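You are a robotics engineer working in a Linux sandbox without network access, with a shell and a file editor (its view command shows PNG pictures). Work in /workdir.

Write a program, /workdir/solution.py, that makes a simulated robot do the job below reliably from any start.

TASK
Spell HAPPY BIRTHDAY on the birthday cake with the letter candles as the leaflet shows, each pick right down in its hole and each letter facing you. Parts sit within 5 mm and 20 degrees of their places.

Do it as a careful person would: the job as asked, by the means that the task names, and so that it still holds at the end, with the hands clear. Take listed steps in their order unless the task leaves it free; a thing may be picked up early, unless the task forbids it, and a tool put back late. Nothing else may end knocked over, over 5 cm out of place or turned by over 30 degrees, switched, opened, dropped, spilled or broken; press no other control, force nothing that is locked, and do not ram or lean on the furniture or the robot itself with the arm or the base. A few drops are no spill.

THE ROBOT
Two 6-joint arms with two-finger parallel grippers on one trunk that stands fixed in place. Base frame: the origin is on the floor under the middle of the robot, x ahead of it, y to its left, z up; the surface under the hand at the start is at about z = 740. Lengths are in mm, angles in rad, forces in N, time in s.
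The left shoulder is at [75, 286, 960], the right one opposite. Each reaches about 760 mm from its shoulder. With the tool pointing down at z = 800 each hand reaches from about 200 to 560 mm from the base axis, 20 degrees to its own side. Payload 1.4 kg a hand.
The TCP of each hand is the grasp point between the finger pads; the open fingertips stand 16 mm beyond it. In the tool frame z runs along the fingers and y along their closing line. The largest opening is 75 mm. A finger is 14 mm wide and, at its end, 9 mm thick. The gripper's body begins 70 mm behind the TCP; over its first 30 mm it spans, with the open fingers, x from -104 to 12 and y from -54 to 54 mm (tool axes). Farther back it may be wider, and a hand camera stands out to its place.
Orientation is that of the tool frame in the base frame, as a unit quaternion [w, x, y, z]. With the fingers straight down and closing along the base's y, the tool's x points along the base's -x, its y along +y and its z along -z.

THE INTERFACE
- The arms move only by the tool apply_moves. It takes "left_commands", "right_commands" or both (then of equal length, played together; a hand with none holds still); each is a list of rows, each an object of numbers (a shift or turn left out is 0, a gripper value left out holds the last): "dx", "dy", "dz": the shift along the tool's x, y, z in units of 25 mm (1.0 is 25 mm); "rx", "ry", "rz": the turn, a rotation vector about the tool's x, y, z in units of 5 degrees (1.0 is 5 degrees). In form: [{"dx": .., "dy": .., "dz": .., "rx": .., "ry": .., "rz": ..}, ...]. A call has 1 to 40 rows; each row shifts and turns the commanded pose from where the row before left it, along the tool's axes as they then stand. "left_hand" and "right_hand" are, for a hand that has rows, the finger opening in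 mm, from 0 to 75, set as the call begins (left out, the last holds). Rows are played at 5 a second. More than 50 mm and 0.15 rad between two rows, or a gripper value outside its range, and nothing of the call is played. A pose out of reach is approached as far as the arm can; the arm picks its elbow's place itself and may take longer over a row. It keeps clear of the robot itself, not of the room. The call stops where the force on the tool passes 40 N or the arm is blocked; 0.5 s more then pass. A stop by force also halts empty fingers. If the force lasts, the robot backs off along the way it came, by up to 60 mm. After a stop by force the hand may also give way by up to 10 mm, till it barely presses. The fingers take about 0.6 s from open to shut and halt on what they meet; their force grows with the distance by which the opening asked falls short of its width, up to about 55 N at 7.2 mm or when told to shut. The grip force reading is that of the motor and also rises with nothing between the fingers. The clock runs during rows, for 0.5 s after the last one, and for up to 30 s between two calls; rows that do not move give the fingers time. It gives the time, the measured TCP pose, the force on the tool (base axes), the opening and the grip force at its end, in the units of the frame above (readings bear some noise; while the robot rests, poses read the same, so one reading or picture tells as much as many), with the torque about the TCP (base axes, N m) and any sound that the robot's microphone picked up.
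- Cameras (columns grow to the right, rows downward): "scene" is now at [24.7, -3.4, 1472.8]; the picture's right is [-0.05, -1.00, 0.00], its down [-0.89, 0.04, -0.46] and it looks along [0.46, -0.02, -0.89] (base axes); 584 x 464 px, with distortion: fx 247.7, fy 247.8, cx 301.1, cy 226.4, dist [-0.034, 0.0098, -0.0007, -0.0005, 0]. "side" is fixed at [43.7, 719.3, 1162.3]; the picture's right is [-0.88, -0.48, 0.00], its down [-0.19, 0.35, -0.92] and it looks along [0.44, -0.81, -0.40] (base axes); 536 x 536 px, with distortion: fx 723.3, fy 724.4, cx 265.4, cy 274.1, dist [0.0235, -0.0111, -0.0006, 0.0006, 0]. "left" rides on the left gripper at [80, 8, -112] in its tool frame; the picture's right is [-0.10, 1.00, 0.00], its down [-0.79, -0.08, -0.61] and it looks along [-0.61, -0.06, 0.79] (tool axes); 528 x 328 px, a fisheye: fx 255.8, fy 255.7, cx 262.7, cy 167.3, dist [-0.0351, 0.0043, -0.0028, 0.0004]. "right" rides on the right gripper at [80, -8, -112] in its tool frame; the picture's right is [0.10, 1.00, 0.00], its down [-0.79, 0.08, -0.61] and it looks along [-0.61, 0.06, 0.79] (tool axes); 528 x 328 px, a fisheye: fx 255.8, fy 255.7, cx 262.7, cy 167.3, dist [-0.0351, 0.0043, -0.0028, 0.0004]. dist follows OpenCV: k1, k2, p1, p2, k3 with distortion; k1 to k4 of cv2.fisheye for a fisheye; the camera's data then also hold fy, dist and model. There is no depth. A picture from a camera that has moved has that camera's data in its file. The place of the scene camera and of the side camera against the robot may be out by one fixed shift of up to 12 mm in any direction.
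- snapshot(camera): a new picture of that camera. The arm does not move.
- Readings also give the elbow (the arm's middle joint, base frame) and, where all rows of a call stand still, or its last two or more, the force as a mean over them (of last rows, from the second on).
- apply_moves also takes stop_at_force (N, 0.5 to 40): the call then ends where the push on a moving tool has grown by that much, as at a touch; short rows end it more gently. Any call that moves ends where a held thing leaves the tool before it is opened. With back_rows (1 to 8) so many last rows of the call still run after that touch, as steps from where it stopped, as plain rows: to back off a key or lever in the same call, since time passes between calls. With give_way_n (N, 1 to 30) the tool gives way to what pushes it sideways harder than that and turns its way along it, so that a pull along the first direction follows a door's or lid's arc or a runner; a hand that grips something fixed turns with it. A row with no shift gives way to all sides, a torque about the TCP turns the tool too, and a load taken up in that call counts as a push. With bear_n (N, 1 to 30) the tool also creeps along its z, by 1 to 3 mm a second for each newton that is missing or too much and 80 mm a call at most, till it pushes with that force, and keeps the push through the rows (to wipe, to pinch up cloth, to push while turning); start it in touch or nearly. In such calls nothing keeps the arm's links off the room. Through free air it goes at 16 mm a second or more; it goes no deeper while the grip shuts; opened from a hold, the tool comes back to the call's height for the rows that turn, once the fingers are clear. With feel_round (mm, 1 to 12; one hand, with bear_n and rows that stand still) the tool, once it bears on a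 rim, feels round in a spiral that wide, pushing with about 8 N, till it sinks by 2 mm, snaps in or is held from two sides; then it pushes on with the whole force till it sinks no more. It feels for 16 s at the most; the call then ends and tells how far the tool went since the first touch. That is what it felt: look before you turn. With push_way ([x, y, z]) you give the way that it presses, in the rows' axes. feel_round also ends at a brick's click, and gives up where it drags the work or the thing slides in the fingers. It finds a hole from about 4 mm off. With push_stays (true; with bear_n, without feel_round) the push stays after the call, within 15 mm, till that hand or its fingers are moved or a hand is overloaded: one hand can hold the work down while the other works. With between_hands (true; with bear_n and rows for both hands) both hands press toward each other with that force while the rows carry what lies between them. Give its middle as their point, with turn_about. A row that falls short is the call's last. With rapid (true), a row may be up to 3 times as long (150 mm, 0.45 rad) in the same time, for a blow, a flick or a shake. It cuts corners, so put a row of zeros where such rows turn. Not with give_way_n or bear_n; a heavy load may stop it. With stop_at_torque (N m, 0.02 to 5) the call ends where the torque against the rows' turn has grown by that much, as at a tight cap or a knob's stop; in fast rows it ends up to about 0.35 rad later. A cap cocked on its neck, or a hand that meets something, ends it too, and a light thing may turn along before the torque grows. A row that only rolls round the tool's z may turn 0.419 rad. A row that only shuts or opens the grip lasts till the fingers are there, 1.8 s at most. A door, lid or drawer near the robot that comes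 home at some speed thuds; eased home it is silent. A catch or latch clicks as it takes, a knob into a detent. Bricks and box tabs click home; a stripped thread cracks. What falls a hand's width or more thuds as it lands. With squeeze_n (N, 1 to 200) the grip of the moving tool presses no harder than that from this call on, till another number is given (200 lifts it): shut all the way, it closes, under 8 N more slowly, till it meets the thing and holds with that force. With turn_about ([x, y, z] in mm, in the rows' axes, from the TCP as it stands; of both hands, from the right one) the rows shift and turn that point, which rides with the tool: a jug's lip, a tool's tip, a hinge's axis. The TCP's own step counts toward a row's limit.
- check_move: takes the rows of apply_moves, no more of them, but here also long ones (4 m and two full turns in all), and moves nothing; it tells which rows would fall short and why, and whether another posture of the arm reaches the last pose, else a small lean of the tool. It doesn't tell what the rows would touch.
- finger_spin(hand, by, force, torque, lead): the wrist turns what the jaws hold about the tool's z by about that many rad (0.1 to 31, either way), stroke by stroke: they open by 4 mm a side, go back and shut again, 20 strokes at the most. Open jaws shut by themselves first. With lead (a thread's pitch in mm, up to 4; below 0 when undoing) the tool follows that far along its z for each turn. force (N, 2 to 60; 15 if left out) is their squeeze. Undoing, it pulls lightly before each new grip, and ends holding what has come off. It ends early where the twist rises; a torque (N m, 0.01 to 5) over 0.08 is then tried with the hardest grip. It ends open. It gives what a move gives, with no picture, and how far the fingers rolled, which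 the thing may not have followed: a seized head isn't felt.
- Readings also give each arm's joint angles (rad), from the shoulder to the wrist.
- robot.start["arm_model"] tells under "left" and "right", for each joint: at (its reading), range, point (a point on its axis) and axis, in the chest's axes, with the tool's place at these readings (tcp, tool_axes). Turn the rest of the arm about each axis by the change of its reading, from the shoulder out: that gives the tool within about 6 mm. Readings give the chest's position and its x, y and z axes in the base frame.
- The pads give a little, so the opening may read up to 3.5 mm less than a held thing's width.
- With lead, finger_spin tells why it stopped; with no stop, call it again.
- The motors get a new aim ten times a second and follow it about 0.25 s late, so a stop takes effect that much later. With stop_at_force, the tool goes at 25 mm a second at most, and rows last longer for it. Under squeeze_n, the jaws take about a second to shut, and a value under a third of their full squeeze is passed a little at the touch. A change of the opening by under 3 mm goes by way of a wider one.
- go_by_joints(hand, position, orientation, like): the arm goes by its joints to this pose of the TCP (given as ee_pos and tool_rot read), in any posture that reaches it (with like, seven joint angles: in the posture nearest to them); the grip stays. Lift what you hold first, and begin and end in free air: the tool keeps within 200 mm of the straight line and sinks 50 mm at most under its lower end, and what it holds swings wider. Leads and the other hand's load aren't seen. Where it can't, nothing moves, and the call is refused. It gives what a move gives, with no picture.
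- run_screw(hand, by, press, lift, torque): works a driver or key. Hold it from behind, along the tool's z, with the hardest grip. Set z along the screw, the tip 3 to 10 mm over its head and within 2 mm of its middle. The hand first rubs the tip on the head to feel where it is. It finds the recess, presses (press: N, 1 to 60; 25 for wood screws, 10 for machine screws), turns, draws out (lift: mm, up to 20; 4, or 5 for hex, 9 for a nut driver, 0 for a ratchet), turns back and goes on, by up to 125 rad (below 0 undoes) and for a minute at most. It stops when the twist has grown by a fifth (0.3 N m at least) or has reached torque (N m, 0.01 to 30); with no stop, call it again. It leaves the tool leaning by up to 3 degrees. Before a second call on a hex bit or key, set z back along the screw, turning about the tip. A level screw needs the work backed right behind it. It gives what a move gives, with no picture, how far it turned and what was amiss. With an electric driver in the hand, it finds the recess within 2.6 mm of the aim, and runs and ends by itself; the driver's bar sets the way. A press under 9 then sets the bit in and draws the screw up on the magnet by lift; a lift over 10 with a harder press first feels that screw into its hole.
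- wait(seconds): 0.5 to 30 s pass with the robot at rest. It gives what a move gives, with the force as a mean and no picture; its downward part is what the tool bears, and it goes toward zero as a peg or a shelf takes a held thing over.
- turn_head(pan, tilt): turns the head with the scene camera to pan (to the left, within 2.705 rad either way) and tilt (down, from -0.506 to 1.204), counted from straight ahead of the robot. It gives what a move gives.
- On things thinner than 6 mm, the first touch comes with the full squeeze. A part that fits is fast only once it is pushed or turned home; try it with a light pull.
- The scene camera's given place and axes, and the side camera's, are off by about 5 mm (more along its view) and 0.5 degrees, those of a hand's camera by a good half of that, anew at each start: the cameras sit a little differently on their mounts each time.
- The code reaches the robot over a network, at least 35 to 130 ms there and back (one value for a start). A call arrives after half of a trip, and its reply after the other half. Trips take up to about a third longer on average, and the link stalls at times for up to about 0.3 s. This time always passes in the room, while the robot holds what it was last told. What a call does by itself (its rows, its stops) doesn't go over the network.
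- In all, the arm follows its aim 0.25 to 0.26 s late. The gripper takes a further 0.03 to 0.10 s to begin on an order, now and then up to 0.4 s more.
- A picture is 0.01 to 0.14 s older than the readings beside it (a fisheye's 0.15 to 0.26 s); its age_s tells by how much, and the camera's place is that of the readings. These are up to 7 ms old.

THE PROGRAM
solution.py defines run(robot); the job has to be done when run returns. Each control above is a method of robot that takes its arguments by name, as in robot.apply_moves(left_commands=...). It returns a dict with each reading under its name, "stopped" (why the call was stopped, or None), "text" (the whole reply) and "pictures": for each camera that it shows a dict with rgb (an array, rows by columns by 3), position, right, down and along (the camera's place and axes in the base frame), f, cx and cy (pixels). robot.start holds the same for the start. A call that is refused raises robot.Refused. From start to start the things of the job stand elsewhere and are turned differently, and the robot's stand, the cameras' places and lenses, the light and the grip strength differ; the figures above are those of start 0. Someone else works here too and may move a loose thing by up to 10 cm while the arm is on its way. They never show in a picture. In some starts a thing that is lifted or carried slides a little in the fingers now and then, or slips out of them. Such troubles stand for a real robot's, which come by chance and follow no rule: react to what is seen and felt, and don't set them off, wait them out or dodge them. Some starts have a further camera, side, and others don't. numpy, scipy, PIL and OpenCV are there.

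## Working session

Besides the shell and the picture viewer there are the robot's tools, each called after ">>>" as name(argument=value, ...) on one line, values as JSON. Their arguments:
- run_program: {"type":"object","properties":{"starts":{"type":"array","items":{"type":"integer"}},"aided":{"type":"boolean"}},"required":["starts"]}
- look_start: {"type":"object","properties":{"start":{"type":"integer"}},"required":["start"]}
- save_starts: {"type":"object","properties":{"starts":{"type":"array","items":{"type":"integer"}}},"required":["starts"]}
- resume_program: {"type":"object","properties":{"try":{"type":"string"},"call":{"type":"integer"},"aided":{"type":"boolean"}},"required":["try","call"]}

Start 0 reads:
t: 0.0
left_ee_pos: [263.7, 68.9, 1006.4]
left_tool_rot: [0.0, 0.0, 1.0, -0.003]
left_wrist_force: [-0.7, -0.4, 0.8]
left_torque: [0.01, -0.01, 0.01]
left_width: 75.2
left_grip_force: 0.0
left_joint angles: [0.749, 0.258, 0.0, 1.426, 1.452, 1.566, 0.749]
left_elbow: [122.8, 238.0, 1217.4]
right_ee_pos: [304.2, -135.2, 980.2]
right_tool_rot: [-0.001, -0.002, 1.0, 0.003]
right_wrist_force: [0.2, -0.2, 0.8]
right_torque: [-0.01, 0.02, 0.02]
right_width: 74.9
right_grip_force: 0.2
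right_joint angles: [0.517, 0.227, 0.0, 1.573, 1.342, 1.566, 0.513]
right_elbow: [128.1, -260.7, 1218.0]
chest position: [-0.1, 0.0, 960.1]
chest axes: [[1.0, 0.0004, 0.0], [-0.0004, 1.0, 0.0], [0.0, 0.0, 1.0]]
head pan, tilt: [-0.049, 1.093]
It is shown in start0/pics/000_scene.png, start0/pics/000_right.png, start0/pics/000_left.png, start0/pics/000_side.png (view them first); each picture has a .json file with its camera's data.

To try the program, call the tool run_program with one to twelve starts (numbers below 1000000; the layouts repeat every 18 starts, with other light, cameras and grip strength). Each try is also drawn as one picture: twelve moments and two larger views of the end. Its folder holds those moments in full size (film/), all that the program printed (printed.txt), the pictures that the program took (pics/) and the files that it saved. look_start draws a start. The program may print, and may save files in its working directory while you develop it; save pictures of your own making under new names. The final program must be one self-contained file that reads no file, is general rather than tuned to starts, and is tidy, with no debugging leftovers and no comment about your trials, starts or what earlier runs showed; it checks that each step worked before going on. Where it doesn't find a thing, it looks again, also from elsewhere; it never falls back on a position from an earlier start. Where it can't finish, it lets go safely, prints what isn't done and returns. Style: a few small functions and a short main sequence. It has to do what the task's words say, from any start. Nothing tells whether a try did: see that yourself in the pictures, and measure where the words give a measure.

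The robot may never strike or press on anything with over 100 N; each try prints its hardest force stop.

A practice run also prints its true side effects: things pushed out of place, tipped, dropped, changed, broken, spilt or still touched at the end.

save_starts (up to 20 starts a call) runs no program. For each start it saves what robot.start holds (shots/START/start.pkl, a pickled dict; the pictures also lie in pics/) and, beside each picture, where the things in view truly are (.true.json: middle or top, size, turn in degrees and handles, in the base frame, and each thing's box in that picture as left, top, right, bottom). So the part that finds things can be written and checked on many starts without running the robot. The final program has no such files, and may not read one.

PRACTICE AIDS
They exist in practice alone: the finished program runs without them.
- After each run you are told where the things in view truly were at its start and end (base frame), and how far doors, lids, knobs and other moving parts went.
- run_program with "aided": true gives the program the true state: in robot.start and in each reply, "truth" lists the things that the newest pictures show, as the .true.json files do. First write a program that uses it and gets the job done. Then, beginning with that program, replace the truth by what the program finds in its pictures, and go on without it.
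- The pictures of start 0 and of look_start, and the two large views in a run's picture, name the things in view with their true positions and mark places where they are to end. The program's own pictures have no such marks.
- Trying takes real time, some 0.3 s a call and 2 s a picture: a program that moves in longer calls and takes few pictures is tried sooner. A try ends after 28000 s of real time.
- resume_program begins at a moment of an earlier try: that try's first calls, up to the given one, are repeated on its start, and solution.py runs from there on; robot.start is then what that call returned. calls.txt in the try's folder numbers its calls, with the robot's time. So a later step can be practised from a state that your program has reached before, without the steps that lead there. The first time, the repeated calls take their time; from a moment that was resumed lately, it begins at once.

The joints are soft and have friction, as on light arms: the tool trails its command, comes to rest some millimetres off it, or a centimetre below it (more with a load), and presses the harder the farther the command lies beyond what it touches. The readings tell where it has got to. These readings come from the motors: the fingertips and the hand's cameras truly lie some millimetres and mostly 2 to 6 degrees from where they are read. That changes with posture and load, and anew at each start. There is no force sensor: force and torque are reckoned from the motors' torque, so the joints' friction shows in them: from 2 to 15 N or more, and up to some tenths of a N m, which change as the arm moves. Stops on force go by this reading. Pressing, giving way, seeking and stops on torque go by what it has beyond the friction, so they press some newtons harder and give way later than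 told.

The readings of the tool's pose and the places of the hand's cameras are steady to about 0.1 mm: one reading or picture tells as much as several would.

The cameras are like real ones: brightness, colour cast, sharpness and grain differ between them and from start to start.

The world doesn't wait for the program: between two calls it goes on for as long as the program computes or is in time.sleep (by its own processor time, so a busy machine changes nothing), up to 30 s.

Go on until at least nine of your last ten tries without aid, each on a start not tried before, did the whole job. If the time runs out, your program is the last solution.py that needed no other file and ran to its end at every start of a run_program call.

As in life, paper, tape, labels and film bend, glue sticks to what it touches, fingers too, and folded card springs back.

```bash
cd /workdir; ls -laR . | head -50; nproc; free -g; python3 -c "import numpy, scipy, cv2, PIL; print(numpy.__version__, scipy.__version__, cv2.__version__, PIL.__version__)"; python3 --version
```

```text
.:
total 16
drwxr-xr-x  4 agent agent 4096 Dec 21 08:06 .
drwxr-xr-x 22 root  root  4096 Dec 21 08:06 ..
drwxr-xr-x  2 agent agent 4096 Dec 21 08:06 pics
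drwxr-xr-x  3 agent agent 4096 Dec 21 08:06 start0

./pics:
total 8
drwxr-xr-x 2 agent agent 4096 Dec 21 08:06 .
drwxr-xr-x 4 agent agent 4096 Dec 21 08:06 ..

./start0:
total 12
drwxr-xr-x 3 agent agent 4096 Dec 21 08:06 .
drwxr-xr-x 4 agent agent 4096 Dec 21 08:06 ..
drwxr-xr-x 2 agent agent 4096 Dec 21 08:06 pics

./start0/pics:
total 1228
drwxr-xr-x 2 agent agent   4096 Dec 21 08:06 .
drwxr-xr-x 3 agent agent   4096 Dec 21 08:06 ..
-rw-r--r-- 1 agent agent    273 Jan  1  1970 000_left.json
-rw-r--r-- 1 agent agent 244498 Jan  1  1970 000_left.png
-rw-r--r-- 1 agent agent    273 Jan  1  1970 000_right.json
-rw-r--r-- 1 agent agent 246106 Jan  1  1970 000_right.png
-rw-r--r-- 1 agent agent    273 Jan  1  1970 000_scene.json
-rw-r--r-- 1 agent agent 338553 Jan  1  1970 000_scene.png
-rw-r--r-- 1 agent agent    275 Jan  1  1970 000_side.json
-rw-r--r-- 1 agent agent 393485 Jan  1  1970 000_side.png
2
               total        used        free      shared  buff/cache   available
Mem:               3           0           3           0           0           3
Swap:              0           0           0
2.3.5 1.16.1 4.12.0 12.3.0
Python 3.13.15
```

View /workdir/start0/pics/000_scene.png

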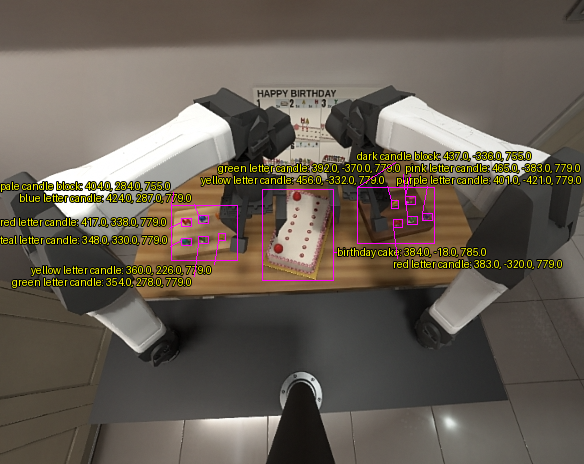

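View /workdir/start0/pics/000_right.png

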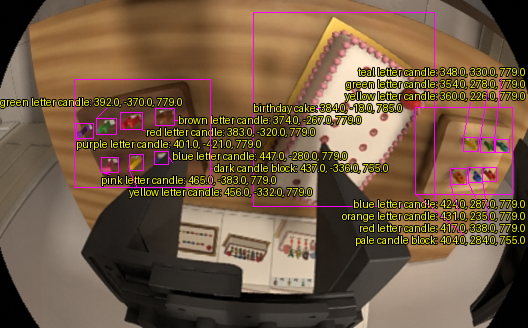

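View /workdir/start0/pics/000_left.png

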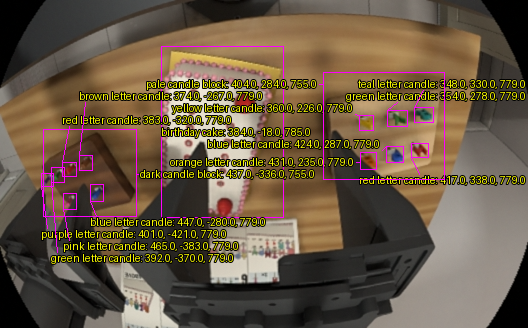

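View /workdir/start0/pics/000_side.png

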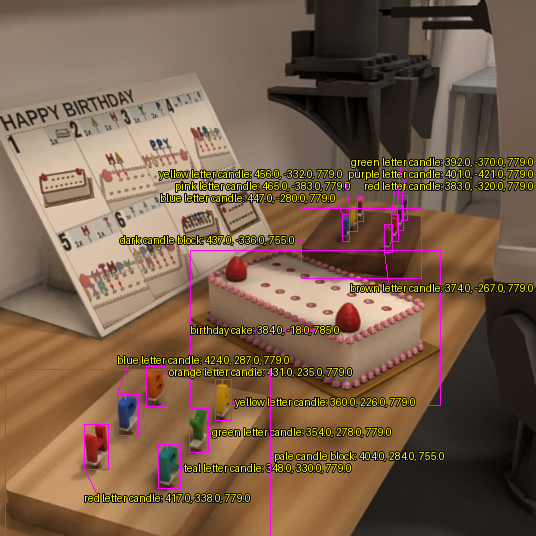

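>>> save_starts(starts=[0,1,2,3,4,5,6,7,8,9,10,11,12,13,14,15,16,17])

```text
shots/0: start.pkl, pics/000_scene.true.json, pics/000_right.true.json, pics/000_left.true.json, pics/000_side.true.json
shots/1: start.pkl, pics/000_scene.true.json, pics/000_right.true.json, pics/000_left.true.json, pics/000_side.true.json
shots/2: start.pkl, pics/000_scene.true.json, pics/000_right.true.json, pics/000_left.true.json, pics/000_side.true.json
shots/3: start.pkl, pics/000_scene.true.json, pics/000_right.true.json, pics/000_left.true.json, pics/000_side.true.json
shots/4: start.pkl, pics/000_scene.true.json, pics/000_right.true.json, pics/000_left.true.json, pics/000_side.true.json
shots/5: start.pkl, pics/000_scene.true.json, pics/000_right.true.json, pics/000_left.true.json, pics/000_side.true.json
shots/6: start.pkl, pics/000_scene.true.json, pics/000_right.true.json, pics/000_left.true.json, pics/000_side.true.json
shots/7: start.pkl, pics/000_scene.true.json, pics/000_right.true.json, pics/000_left.true.json, pics/000_side.true.json
shots/8: start.pkl, pics/000_scene.true.json, pics/000_right.true.json, pics/000_left.true.json, pics/000_side.true.json
shots/9: start.pkl, pics/000_scene.true.json, pics/000_right.true.json, pics/000_left.true.json, pics/000_side.true.json
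shots/10: start.pkl, pics/000_scene.true.json, pics/000_right.true.json, pics/000_left.true.json, pics/000_side.true.json
shots/11: start.pkl, pics/000_scene.true.json, pics/000_right.true.json, pics/000_left.true.json, pics/000_side.true.json
shots/12: start.pkl, pics/000_scene.true.json, pics/000_right.true.json, pics/000_left.true.json, pics/000_side.true.json
shots/13: start.pkl, pics/000_scene.true.json, pics/000_right.true.json, pics/000_left.true.json, pics/000_side.true.json
shots/14: start.pkl, pics/000_scene.true.json, pics/000_right.true.json, pics/000_left.true.json, pics/000_side.true.json
shots/15: start.pkl, pics/000_scene.true.json, pics/000_right.true.json, pics/000_left.true.json, pics/000_side.true.json
shots/16: start.pkl, pics/000_scene.true.json, pics/000_right.true.json, pics/000_left.true.json, pics/000_side.true.json
shots/17: start.pkl, pics/000_scene.true.json, pics/000_right.true.json, pics/000_left.true.json, pics/000_side.true.json
```

```bash
cd /workdir; cat start0/pics/*.json; ls -R shots | head -40; pip list 2>/dev/null
```

```text
{"position": [183.1, 76.7, 1117.6], "right": [0.0984, 0.9952, -0.0073], "down": [0.7868, -0.0734, 0.6128], "along": [0.6093, -0.066, -0.7902], "f": 255.8, "cx": 262.7, "cy": 167.3, "fy": 255.7, "dist": [-0.0351, 0.0043, -0.0028, 0.0004], "model": "fisheye", "age_s": 0.237}{"position": [225.2, -144.7, 1091.8], "right": [-0.0995, 0.9951, 0.0051], "down": [0.7871, 0.0756, 0.6121], "along": [0.6087, 0.065, -0.7907], "f": 255.8, "cx": 262.7, "cy": 167.3, "fy": 255.7, "dist": [-0.0351, 0.0043, -0.0028, 0.0004], "model": "fisheye", "age_s": 0.184}{"position": [24.7, -3.4, 1472.8], "right": [-0.048, -0.9988, 0.0], "down": [-0.8867, 0.0426, -0.4604], "along": [0.4599, -0.0221, -0.8877], "f": 247.7, "cx": 301.1, "cy":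 226.4, "fy": 247.8, "dist": [-0.034, 0.0098, -0.0007, -0.0005, 0], "model": "radial", "age_s": 0.032}{"position": [43.7, 719.3, 1162.3], "right": [-0.8778, -0.4791, 0.0], "down": [-0.1899, 0.3479, -0.9181], "along": [0.4398, -0.8059, -0.3964], "f": 723.3, "cx": 265.4, "cy": 274.1, "fy": 724.4, "dist": [0.0235, -0.0111, -0.0006, 0.0006, 0], "model": "radial", "age_s": 0.042}shots:
0
1
10
11
12
13
14
15
16
17
2
3
4
5
6
7
8
9

shots/0:
pics
start.pkl

shots/0/pics:
000_left.json
000_left.png
000_left.true.json
000_right.json
000_right.png
000_right.true.json
000_scene.json
000_scene.png
000_scene.true.json
000_side.json
000_side.png
000_side.true.json

shots/1:
pics
```

```bash
cd /workdir; cat shots/0/pics/000_scene.true.json; echo; cat shots/0/pics/000_side.true.json; echo; python3 -c "
import pickle
d=pickle.load(open('shots/0/start.pkl','rb'))
for k,v in d.items():
    if k=='pictures':
        for c,p in v.items(): print(c,{kk:(vv if kk!='rgb' else vv.shape) for kk,vv in p.items()})
    else: print(k,':',v)
"
```

```text
{"time_s": 0.0, "things": [{"name": "birthday cake", "centre": [384.0, -18.0, 785.0], "size": [270.0, 170.0, 90.0], "yaw": -19.0, "tilt": 0, "foot_top_z": [740.0, 830.0], "box": [262, 189, 333, 280]}, {"name": "red letter candle", "centre": [383.0, -320.0, 779.0], "size": [20.0, 8.0, 59.0], "yaw": -80.0, "tilt": 2, "foot_top_z": [750.0, 809.0], "box": [393, 219, 402, 227]}, {"name": "yellow letter candle", "centre": [360.0, 226.0, 779.0], "size": [20.0, 8.0, 59.0], "yaw": -83.0, "tilt": 2, "foot_top_z": [750.0, 809.0], "box": [218, 233, 225, 240]}, {"name": "blue letter candle", "centre": [424.0, 287.0, 779.0], "size": [20.0, 8.0, 59.0], "yaw": -83.0, "tilt": 2, "foot_top_z": [750.0, 809.0], "box": [198, 215, 208, 223]}, {"name": "blue letter candle",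 "centre": [447.0, -280.0, 779.0], "size": [20.0, 8.0, 59.0], "yaw": -80.0, "tilt": 2, "foot_top_z": [750.0, 809.0]}, {"name": "green letter candle", "centre": [354.0, 278.0, 779.0], "size": [20.0, 8.0, 59.0], "yaw": -83.0, "tilt": 2, "foot_top_z": [750.0, 809.0], "box": [198, 236, 208, 243]}, {"name": "orange letter candle", "centre": [431.0, 235.0, 779.0], "size": [20.0, 8.0, 59.0], "yaw": -83.0, "tilt": 2, "foot_top_z": [750.0, 809.0]}, {"name": "purple letter candle", "centre": [401.0, -421.0, 779.0], "size": [20.0, 8.0, 59.0], "yaw": -80.0, "tilt": 2, "foot_top_z": [750.0, 809.0], "box": [422, 213, 432, 220]}, {"name": "teal letter candle", "centre": [348.0, 330.0, 779.0], "size": [20.0, 8.0, 59.0], "yaw": -83.0, "tilt": 2, "foot_top_z": [750.0, 809.0], "box": [181, 238, 191, 245]}, {"name": "pink letter candle", "centre": [465.0, -383.0, 779.0], "size": [20.0, 8.0, 59.0], "yaw": -80.0, "tilt": 2, "foot_top_z": [750.0, 809.0], "box": [405, 196, 415, 204]}, {"name": "red letter candle", "centre": [417.0, 338.0, 779.0], "size": [20.0, 8.0, 59.0], "yaw": -83.0, "tilt": 2, "foot_top_z": [750.0, 809.0], "box": [181, 218, 191, 226]}, {"name": "brown letter candle", "centre": [374.0, -267.0, 779.0], "size": [20.0, 8.0, 59.0], "yaw": -80.0, "tilt": 1, "foot_top_z": [750.0, 809.0]}, {"name": "yellow letter candle", "centre": [456.0, -332.0, 779.0], "size": [20.0, 8.0, 59.0], "yaw": -80.0, "tilt": 2, "foot_top_z": [750.0, 809.0], "box": [391, 200, 398, 208]}, {"name": "green letter candle", "centre": [392.0, -370.0, 779.0], "size": [20.0, 8.0, 59.0], "yaw": -80.0, "tilt": 2, "foot_top_z": [750.0, 809.0], "box": [407, 216, 417, 224]}, {"name": "dark candle block", "centre": [437.0, -336.0, 755.0], "size": [210.0, 160.0, 30.0], "yaw": -80.0, "tilt": 0, "foot_top_z": [740.0, 770.0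], "box": [357, 187, 434, 243]}, {"name": "pale candle block", "centre": [404.0, 284.0, 755.0], "size": [210.0, 160.0, 30.0], "yaw": -83.0, "tilt": 0, "foot_top_z": [740.0, 770.0], "box": [171, 205, 237, 260]}]}
{"time_s": 0.0, "things": [{"name": "birthday cake", "centre": [384.0, -18.0, 785.0], "size": [270.0, 170.0, 90.0], "yaw": -19.0, "tilt": 0, "foot_top_z": [740.0, 830.0], "box": [190, 250, 440, 405]}, {"name": "red letter candle", "centre": [383.0, -320.0, 779.0], "size": [20.0, 8.0, 59.0], "yaw": -80.0, "tilt": 2, "foot_top_z": [750.0, 809.0], "box": [391, 214, 398, 241]}, {"name": "yellow letter candle", "centre": [360.0, 226.0, 779.0], "size": [20.0, 8.0, 59.0], "yaw": -83.0, "tilt": 2, "foot_top_z": [750.0, 809.0], "box": [215, 379, 231, 420]}, {"name": "blue letter candle", "centre": [424.0, 287.0, 779.0], "size": [20.0, 8.0, 59.0], "yaw": -83.0, "tilt": 2, "foot_top_z": [750.0, 809.0], "box": [117, 394, 138, 435]}, {"name": "blue letter candle", "centre": [447.0, -280.0, 779.0], "size": [20.0, 8.0, 59.0], "yaw": -80.0, "tilt": 2, "foot_top_z": [750.0, 809.0], "box": [342, 214, 349, 241]}, {"name": "green letter candle", "centre": [354.0, 278.0, 779.0], "size": [20.0, 8.0, 59.0], "yaw": -83.0, "tilt": 2, "foot_top_z": [750.0, 809.0], "box": [189, 408, 208, 452]}, {"name": "orange letter candle", "centre": [431.0, 235.0, 779.0], "size": [20.0, 8.0, 59.0], "yaw": -83.0, "tilt": 2, "foot_top_z": [750.0, 809.0], "box": [146, 366, 165, 406]}, {"name": "purple letter candle", "centre": [401.0, -421.0, 779.0], "size": [20.0, 8.0, 59.0], "yaw": -80.0, "tilt": 2, "foot_top_z": [750.0, 809.0], "box": [402, 195, 407, 220]}, {"name": "teal letter candle", "centre": [348.0, 330.0, 779.0], "size": [20.0, 8.0, 59.0], "yaw": -83.0, "tilt": 2, "foot_top_z": [750.0, 809.0], "box":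 [158, 444, 180, 488]}, {"name": "pink letter candle", "centre": [465.0, -383.0, 779.0], "size": [20.0, 8.0, 59.0], "yaw": -80.0, "tilt": 2, "foot_top_z": [750.0, 809.0], "box": [357, 196, 363, 221]}, {"name": "red letter candle", "centre": [417.0, 338.0, 779.0], "size": [20.0, 8.0, 59.0], "yaw": -83.0, "tilt": 2, "foot_top_z": [750.0, 809.0], "box": [84, 424, 108, 469]}, {"name": "brown letter candle", "centre": [374.0, -267.0, 779.0], "size": [20.0, 8.0, 59.0], "yaw": -80.0, "tilt": 1, "foot_top_z": [750.0, 809.0], "box": [384, 224, 392, 252]}, {"name": "yellow letter candle", "centre": [456.0, -332.0, 779.0], "size": [20.0, 8.0, 59.0], "yaw": -80.0, "tilt": 2, "foot_top_z": [750.0, 809.0], "box": [349, 205, 357, 231]}, {"name": "green letter candle", "centre": [392.0, -370.0, 779.0], "size": [20.0, 8.0, 59.0], "yaw": -80.0, "tilt": 2, "foot_top_z": [750.0, 809.0], "box": [397, 205, 403, 230]}, {"name": "dark candle block", "centre": [437.0, -336.0, 755.0], "size": [210.0, 160.0, 30.0], "yaw": -80.0, "tilt": 0, "foot_top_z": [740.0, 770.0], "box": [301, 208, 421, 278]}, {"name": "pale candle block", "centre": [404.0, 284.0, 755.0], "size": [210.0, 160.0, 30.0], "yaw": -83.0, "tilt": 0, "foot_top_z": [740.0, 770.0], "box": [5, 369, 270, 549]}]}
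stopped : None
text : t: 0.0
left_ee_pos: [263.7, 68.9, 1006.4]
left_tool_rot: [0.0, 0.0, 1.0, -0.003]
left_wrist_force: [-0.7, -0.4, 0.8]
left_torque: [0.01, -0.01, 0.01]
left_width: 75.2
left_grip_force: 0.0
left_joint angles: [0.749, 0.258, 0.0, 1.426, 1.452, 1.566, 0.749]
left_elbow: [122.8, 238.0, 1217.4]
right_ee_pos: [304.2, -135.2, 980.2]
right_tool_rot: [-0.001, -0.002, 1.0, 0.003]
right_wrist_force: [0.2, -0.2, 0.8]
right_torque: [-0.01, 0.02, 0.02]
right_width: 74.9
right_grip_force: 0.2
right_joint angles: [0.517, 0.227, 0.0, 1.573, 1.342, 1.566, 0.513]
right_elbow: [128.1, -260.7, 1218.0]
chest position: [-0.1, 0.0, 960.1]
chest axes: [[1.0, 0.0004, 0.0], [-0.0004, 1.0, 0.0], [0.0, 0.0, 1.0]]
head pan, tilt: [-0.049, 1.093]
t : 0.0
left_ee_pos : [263.7, 68.9, 1006.4]
left_tool_rot : [0.0, 0.0, 1.0, -0.003]
left_wrist_force : [-0.7, -0.4, 0.8]
left_torque : [0.01, -0.01, 0.01]
left_width : 75.2
left_grip_force : 0.0
left_joint angles : [0.749, 0.258, 0.0, 1.426, 1.452, 1.566, 0.749]
left_elbow : [122.8, 238.0, 1217.4]
right_ee_pos : [304.2, -135.2, 980.2]
right_tool_rot : [-0.001, -0.002, 1.0, 0.003]
right_wrist_force : [0.2, -0.2, 0.8]
right_torque : [-0.01, 0.02, 0.02]
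right_width : 74.9
right_grip_force : 0.2
right_joint angles : [0.517, 0.227, 0.0, 1.573, 1.342, 1.566, 0.513]
right_elbow : [128.1, -260.7, 1218.0]
chest position : [-0.1, 0.0, 960.1]
chest axes : [[1.0, 0.0004, 0.0], [-0.0004, 1.0, 0.0], [0.0, 0.0, 1.0]]
head pan, tilt : [-0.049, 1.093]
scene {'position': array([  24.7,   -3.4, 1472.8]), 'right': array([-0.048 , -0.9988,  0.    ]), 'down': array([-0.8867,  0.0426, -0.4604]), 'along': array([ 0.4599, -0.0221, -0.8877]), 'f': 247.7, 'cx': 301.1, 'cy': 226.4, 'fy': 247.8, 'dist': array([-0.034 ,  0.0098, -0.0007, -0.0005,  0.    ]), 'model': 'radial', 'age_s': 0.032, 'rgb': (464, 584, 3)}
right {'position': array([ 225.2, -144.7, 1091.8]), 'right': array([-0.0995,  0.9951,  0.0051]), 'down': array([0.7871, 0.0756, 0.6121]), 'along': array([ 0.6087,  0.065 , -0.7907]), 'f': 255.8, 'cx': 262.7, 'cy': 167.3, 'fy': 255.7, 'dist': array([-0.0351,  0.0043, -0.0028,  0.0004]), 'model': 'fisheye', 'age_s': 0.184, 'rgb': (328, 528, 3)}
left {'position': array([ 183.1,   76.7, 1117.6]), 'right': array([ 0.0984,  0.9952, -0.0073]), 'down': array([ 0.7868, -0.0734,  0.6128]), 'along': array([ 0.6093, -0.066 , -0.7902]), 'f': 255.8, 'cx': 262.7, 'cy': 167.3, 'fy': 255.7, 'dist': array([-0.0351,  0.0043, -0.0028,  0.0004]), 'model': 'fisheye', 'age_s': 0.237, 'rgb': (328, 528, 3)}
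side {'position': array([  43.7,  719.3, 1162.3]), 'right': array([-0.8778, -0.4791,  0.    ]), 'down': array([-0.1899,  0.3479, -0.9181]), 'along': array([ 0.4398, -0.8059, -0.3964]), 'f': 723.3, 'cx': 265.4, 'cy': 274.1, 'fy': 724.4, 'dist': array([ 0.0235, -0.0111, -0.0006,  0.0006,  0.    ]), 'model': 'radial', 'age_s': 0.042, 'rgb': (536, 536, 3)}
arm_model : {'left': {'at': [0.7491, 0.25918, 0.0, 1.42681, 1.45176, 1.56556, 0.74822], 'range': [[-2.58309, 3.01942], [-1.53589, 2.05949], [0.0, 0.0], [0.03491, 3.05433], [-1.53589, 1.53589], [0.03491, 3.10669], [-2.05949, 2.05949]], 'point': [[60.0, 300.0, -40.9], [74.6, 286.4, 0.0], [74.6, 286.4, 0.0], [124.2, 240.3, 255.2], [307.4, 69.9, 286.7], [336.6, 42.8, 212.8], [307.6, 69.5, 177.4]], 'axis': [[0.0, 0.0, -1.0], [0.681, 0.7323, 0.0], [0.0, 0.0, 0.0], [0.681, 0.7323, 0.0], [0.681, 0.7323, 0.0], [0.7323, -0.6809, 0.0039], [0.0007, 0.0064, 1.0]], 'slides': [False, False, False, False, False, False, False], 'tcp': [263.6, 68.7, 46.4], 'tool_axes': [[-1.0, 0.0009, 0.0007], [0.0009, 1.0, -0.0064], [-0.0007, -0.0064, -1.0]]}, 'right': {'at': [0.51609, 0.22619, 0.0, 1.57237, 1.34129, 1.56521, 0.514], 'range': [[-2.58309, 3.01942], [-1.53589, 2.05949], [0.0, 0.0], [0.03491, 3.05433], [-1.53589, 1.53589], [0.03491, 3.10669], [-2.05949, 2.05949]], 'point': [[60.0, -300.0, -40.9], [77.4, -290.1, 0.0], [77.4, -290.1, 0.0], [128.9, -260.9, 257.3], [348.2, -136.4, 260.4], [382.7, -116.9, 186.5], [348.3, -136.2, 151.1]], 'axis': [[0.0, 0.0, 1.0], [-0.4935, 0.8697, 0.0], [0.0, 0.0, 0.0], [-0.4935, 0.8697, 0.0], [-0.4935, 0.8697, 0.0], [-0.8697, -0.4935, -0.0018], [-0.0012, 0.0058, -1.0]], 'slides': [False, False, False, False, False, False, False], 'tcp': [304.2, -135.5, 20.2], 'tool_axes': [[-1.0, -0.0022, 0.0012], [-0.0022, 1.0,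 0.0058], [-0.0012, 0.0058, -1.0]]}}
```

```bash
cd /workdir; mkdir -p v; python3 -c "
import cv2, numpy as np
im=cv2.imread('shots/0/pics/000_side.png')
cv2.imwrite('v/a.png',cv2.resize(im,None,fx=2.2,fy=2.2,interpolation=cv2.INTER_CUBIC))
ims=[]
for s in range(18):
    im=cv2.imread(f'shots/{s}/pics/000_scene.png'); print(s,im.shape)
    h,w=im.shape[:2]
    c=im[int(h*.1):int(h*.7),int(w*.2):int(w*.85)]
    c=cv2.resize(c,(520,380),interpolation=cv2.INTER_CUBIC)
    cv2.putText(c,str(s),(5,25),0,0.8,(0,255,255),2)
    ims.append(c)
cv2.imwrite('v/b.png',np.vstack([np.hstack(ims[i*3:i*3+3]) for i in range(3)]))
cv2.imwrite('v/c.png',np.vstack([np.hstack(ims[i*3:i*3+3]) for i in range(3,6)]))
"
```

```text
0 (464, 584, 3)
1 (464, 584, 3)
2 (464, 584, 3)
3 (464, 584, 3)
4 (464, 584, 3)
5 (464, 584, 3)
6 (464, 584, 3)
7 (464, 584, 3)
8 (464, 584, 3)
9 (464, 584, 3)
10 (464, 584, 3)
11 (464, 584, 3)
12 (464, 584, 3)
13 (464, 584, 3)
14 (464, 584, 3)
15 (464, 584, 3)
16 (464, 584, 3)
17 (464, 584, 3)
```

View /workdir/v/a.png

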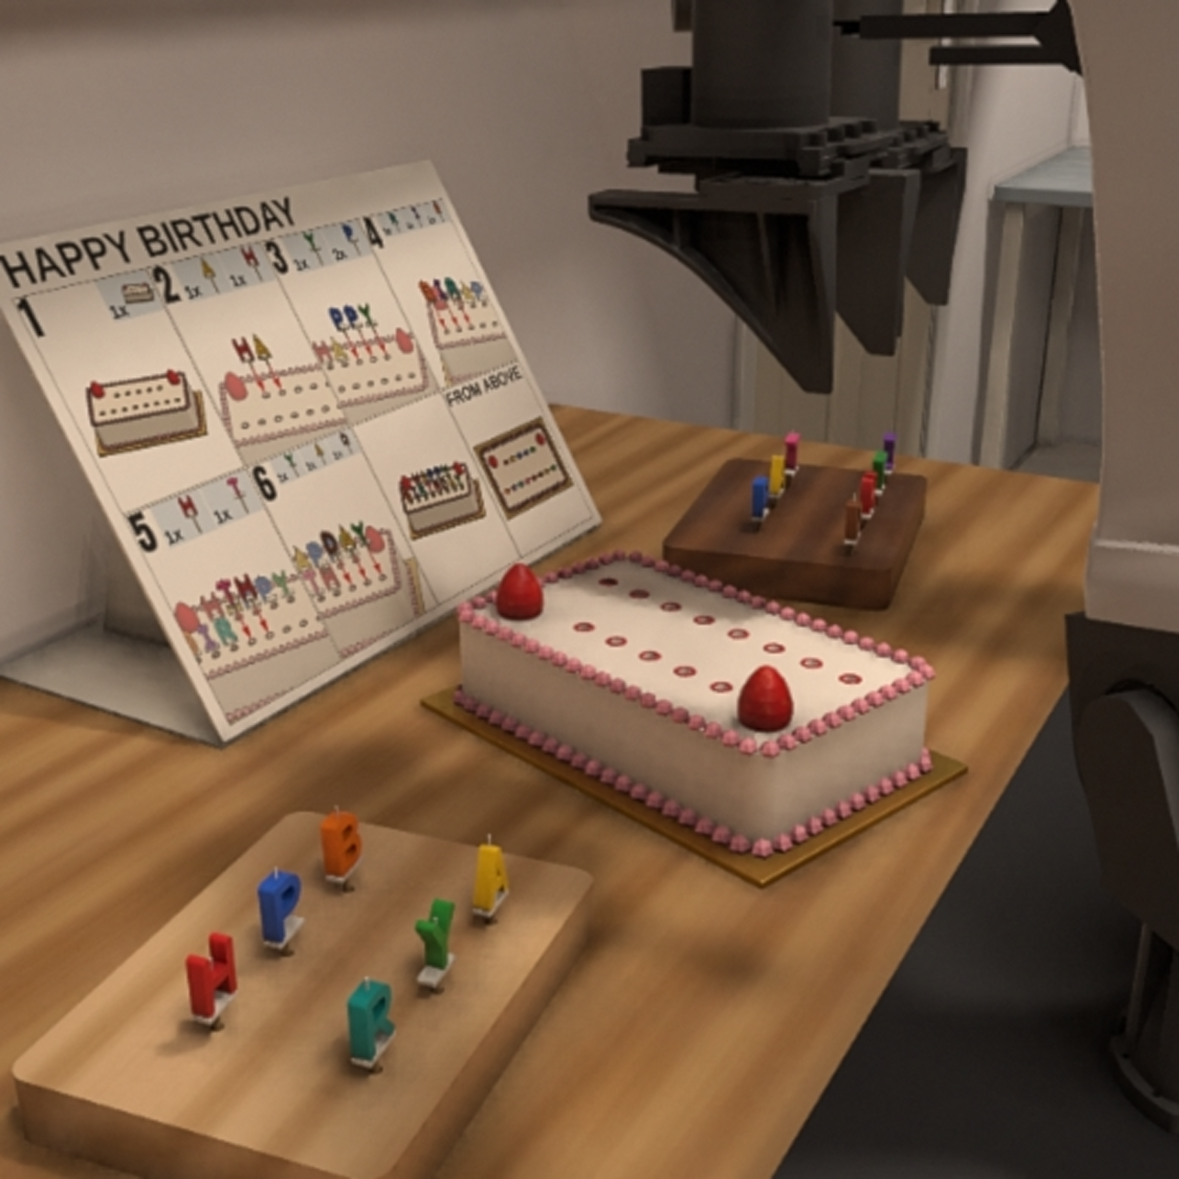

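View /workdir/v/b.png

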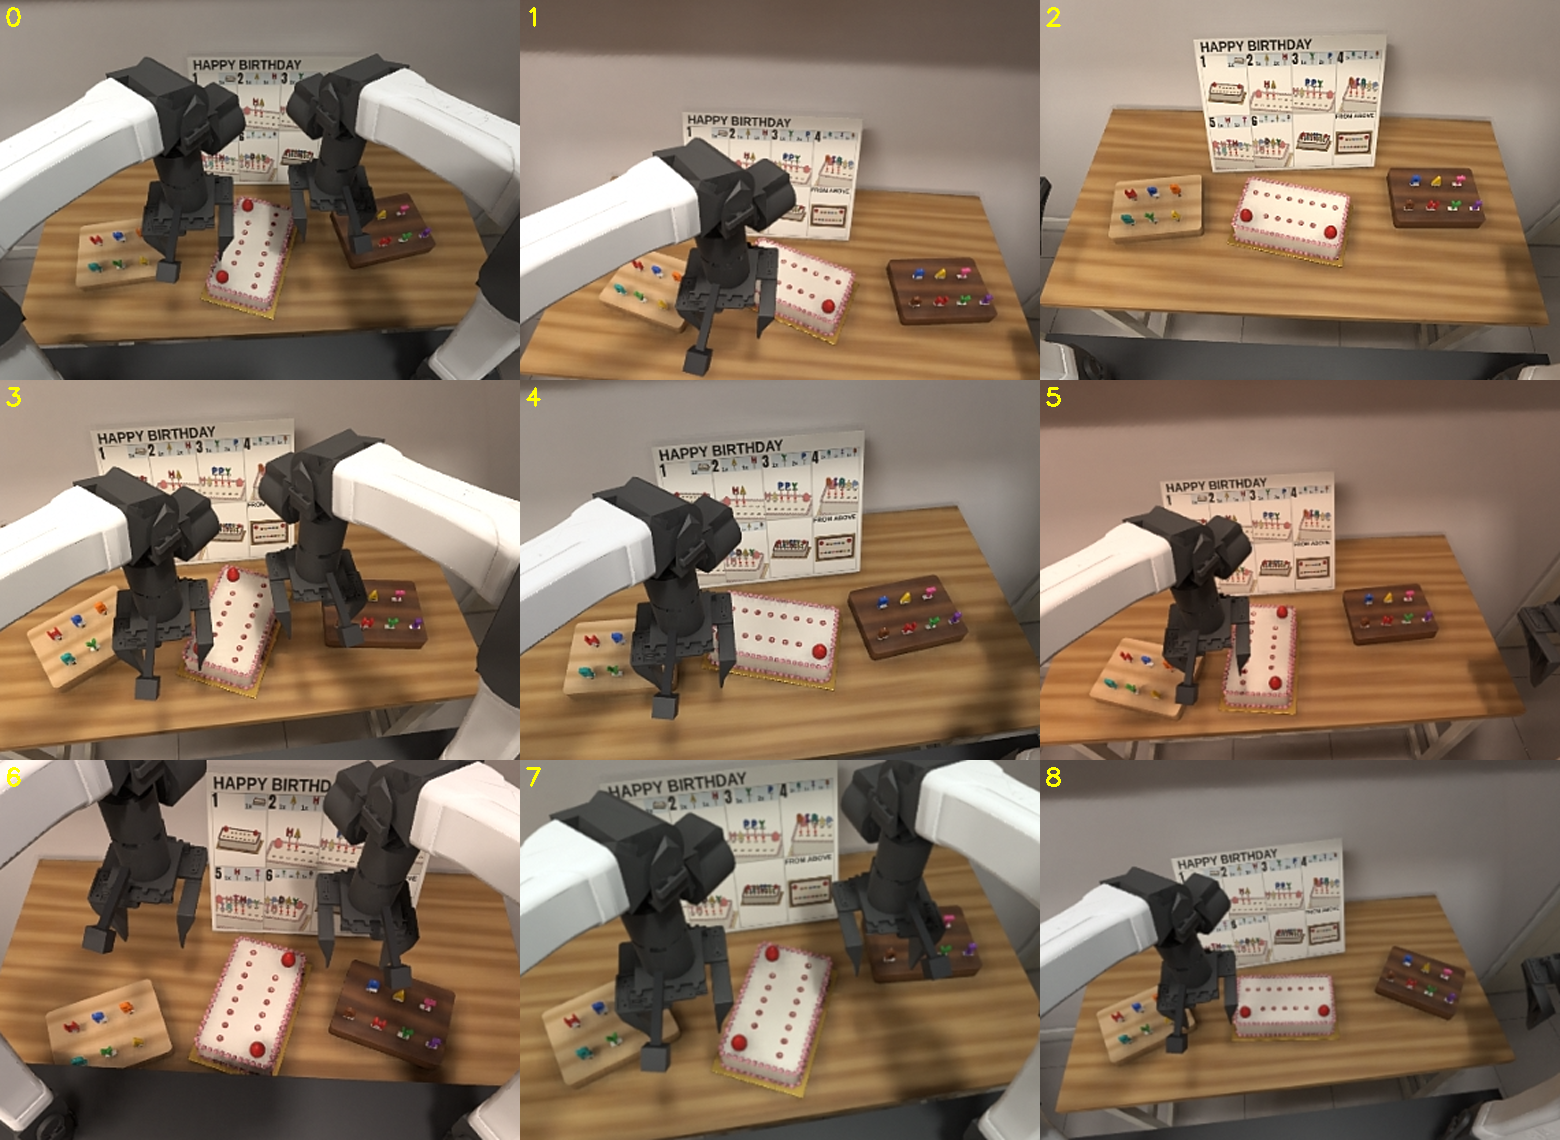

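View /workdir/v/c.png

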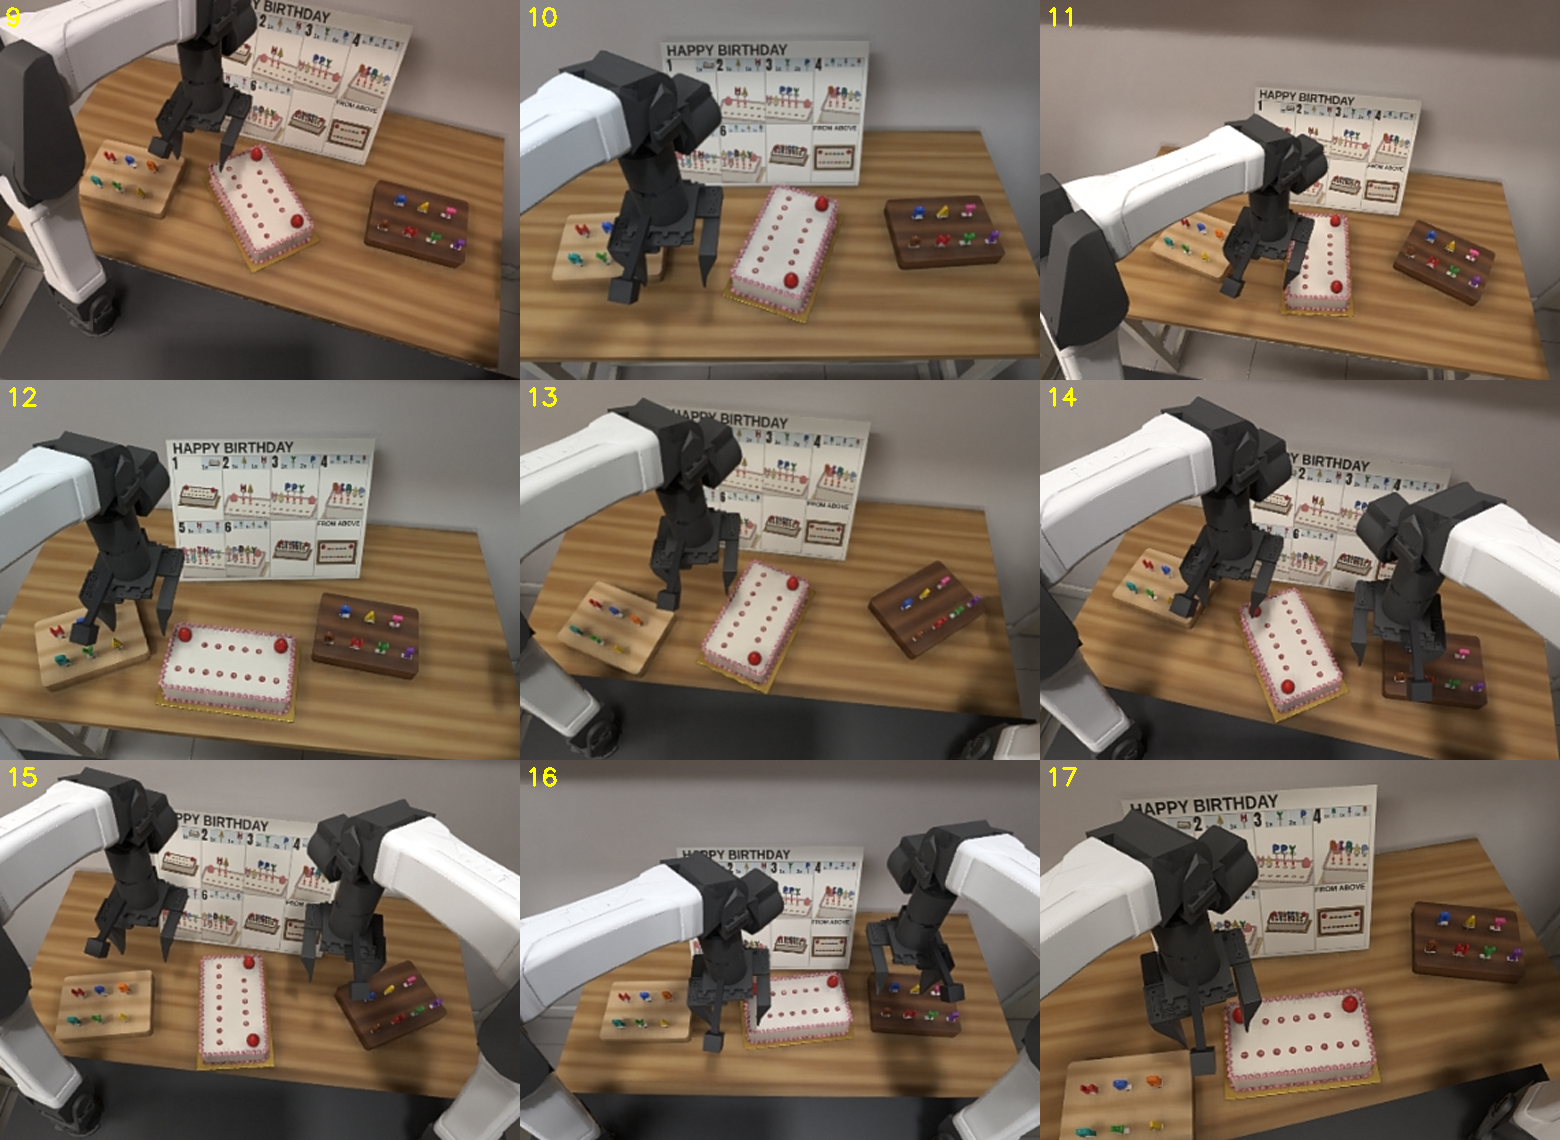

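>>> look_start(start=1)

```text
t: 0.0
left_ee_pos: [259.1, 88.3, 1008.3]
left_tool_rot: [0.001, -0.002, 1.0, 0.002]
left_wrist_force: [0.4, 1.0, -0.7]
left_torque: [-0.01, 0.0, 0.02]
left_width: 74.9
left_grip_force: 0.0
left_joint angles: [0.719, 0.201, 0.0, 1.492, 1.452, 1.576, 0.721]
left_elbow: [113.2, 251.3, 1219.5]
right_ee_pos: [251.6, -475.8, 978.4]
right_tool_rot: [0.001, 0.003, 1.0, -0.005]
right_wrist_force: [0.1, -0.2, -0.9]
right_torque: [0.0, -0.01, 0.02]
right_width: 74.9
right_grip_force: 0.0
right_joint angles: [-0.639, 0.077, 0.0, 1.752, 1.306, 1.58, -0.634]
right_elbow: [91.7, -323.4, 1222.1]
chest position: [0.0, -0.0, 959.9]
chest axes: [[1.0, 0.0004, 0.0], [-0.0004, 1.0, 0.0], [0.0, 0.0, 1.0]]
head pan, tilt: [0.073, 0.916]
pictures: runs/002_start1/pics/000_scene.png, runs/002_start1/pics/000_right.png, runs/002_start1/pics/000_left.png, runs/002_start1/pics/000_side.png
```

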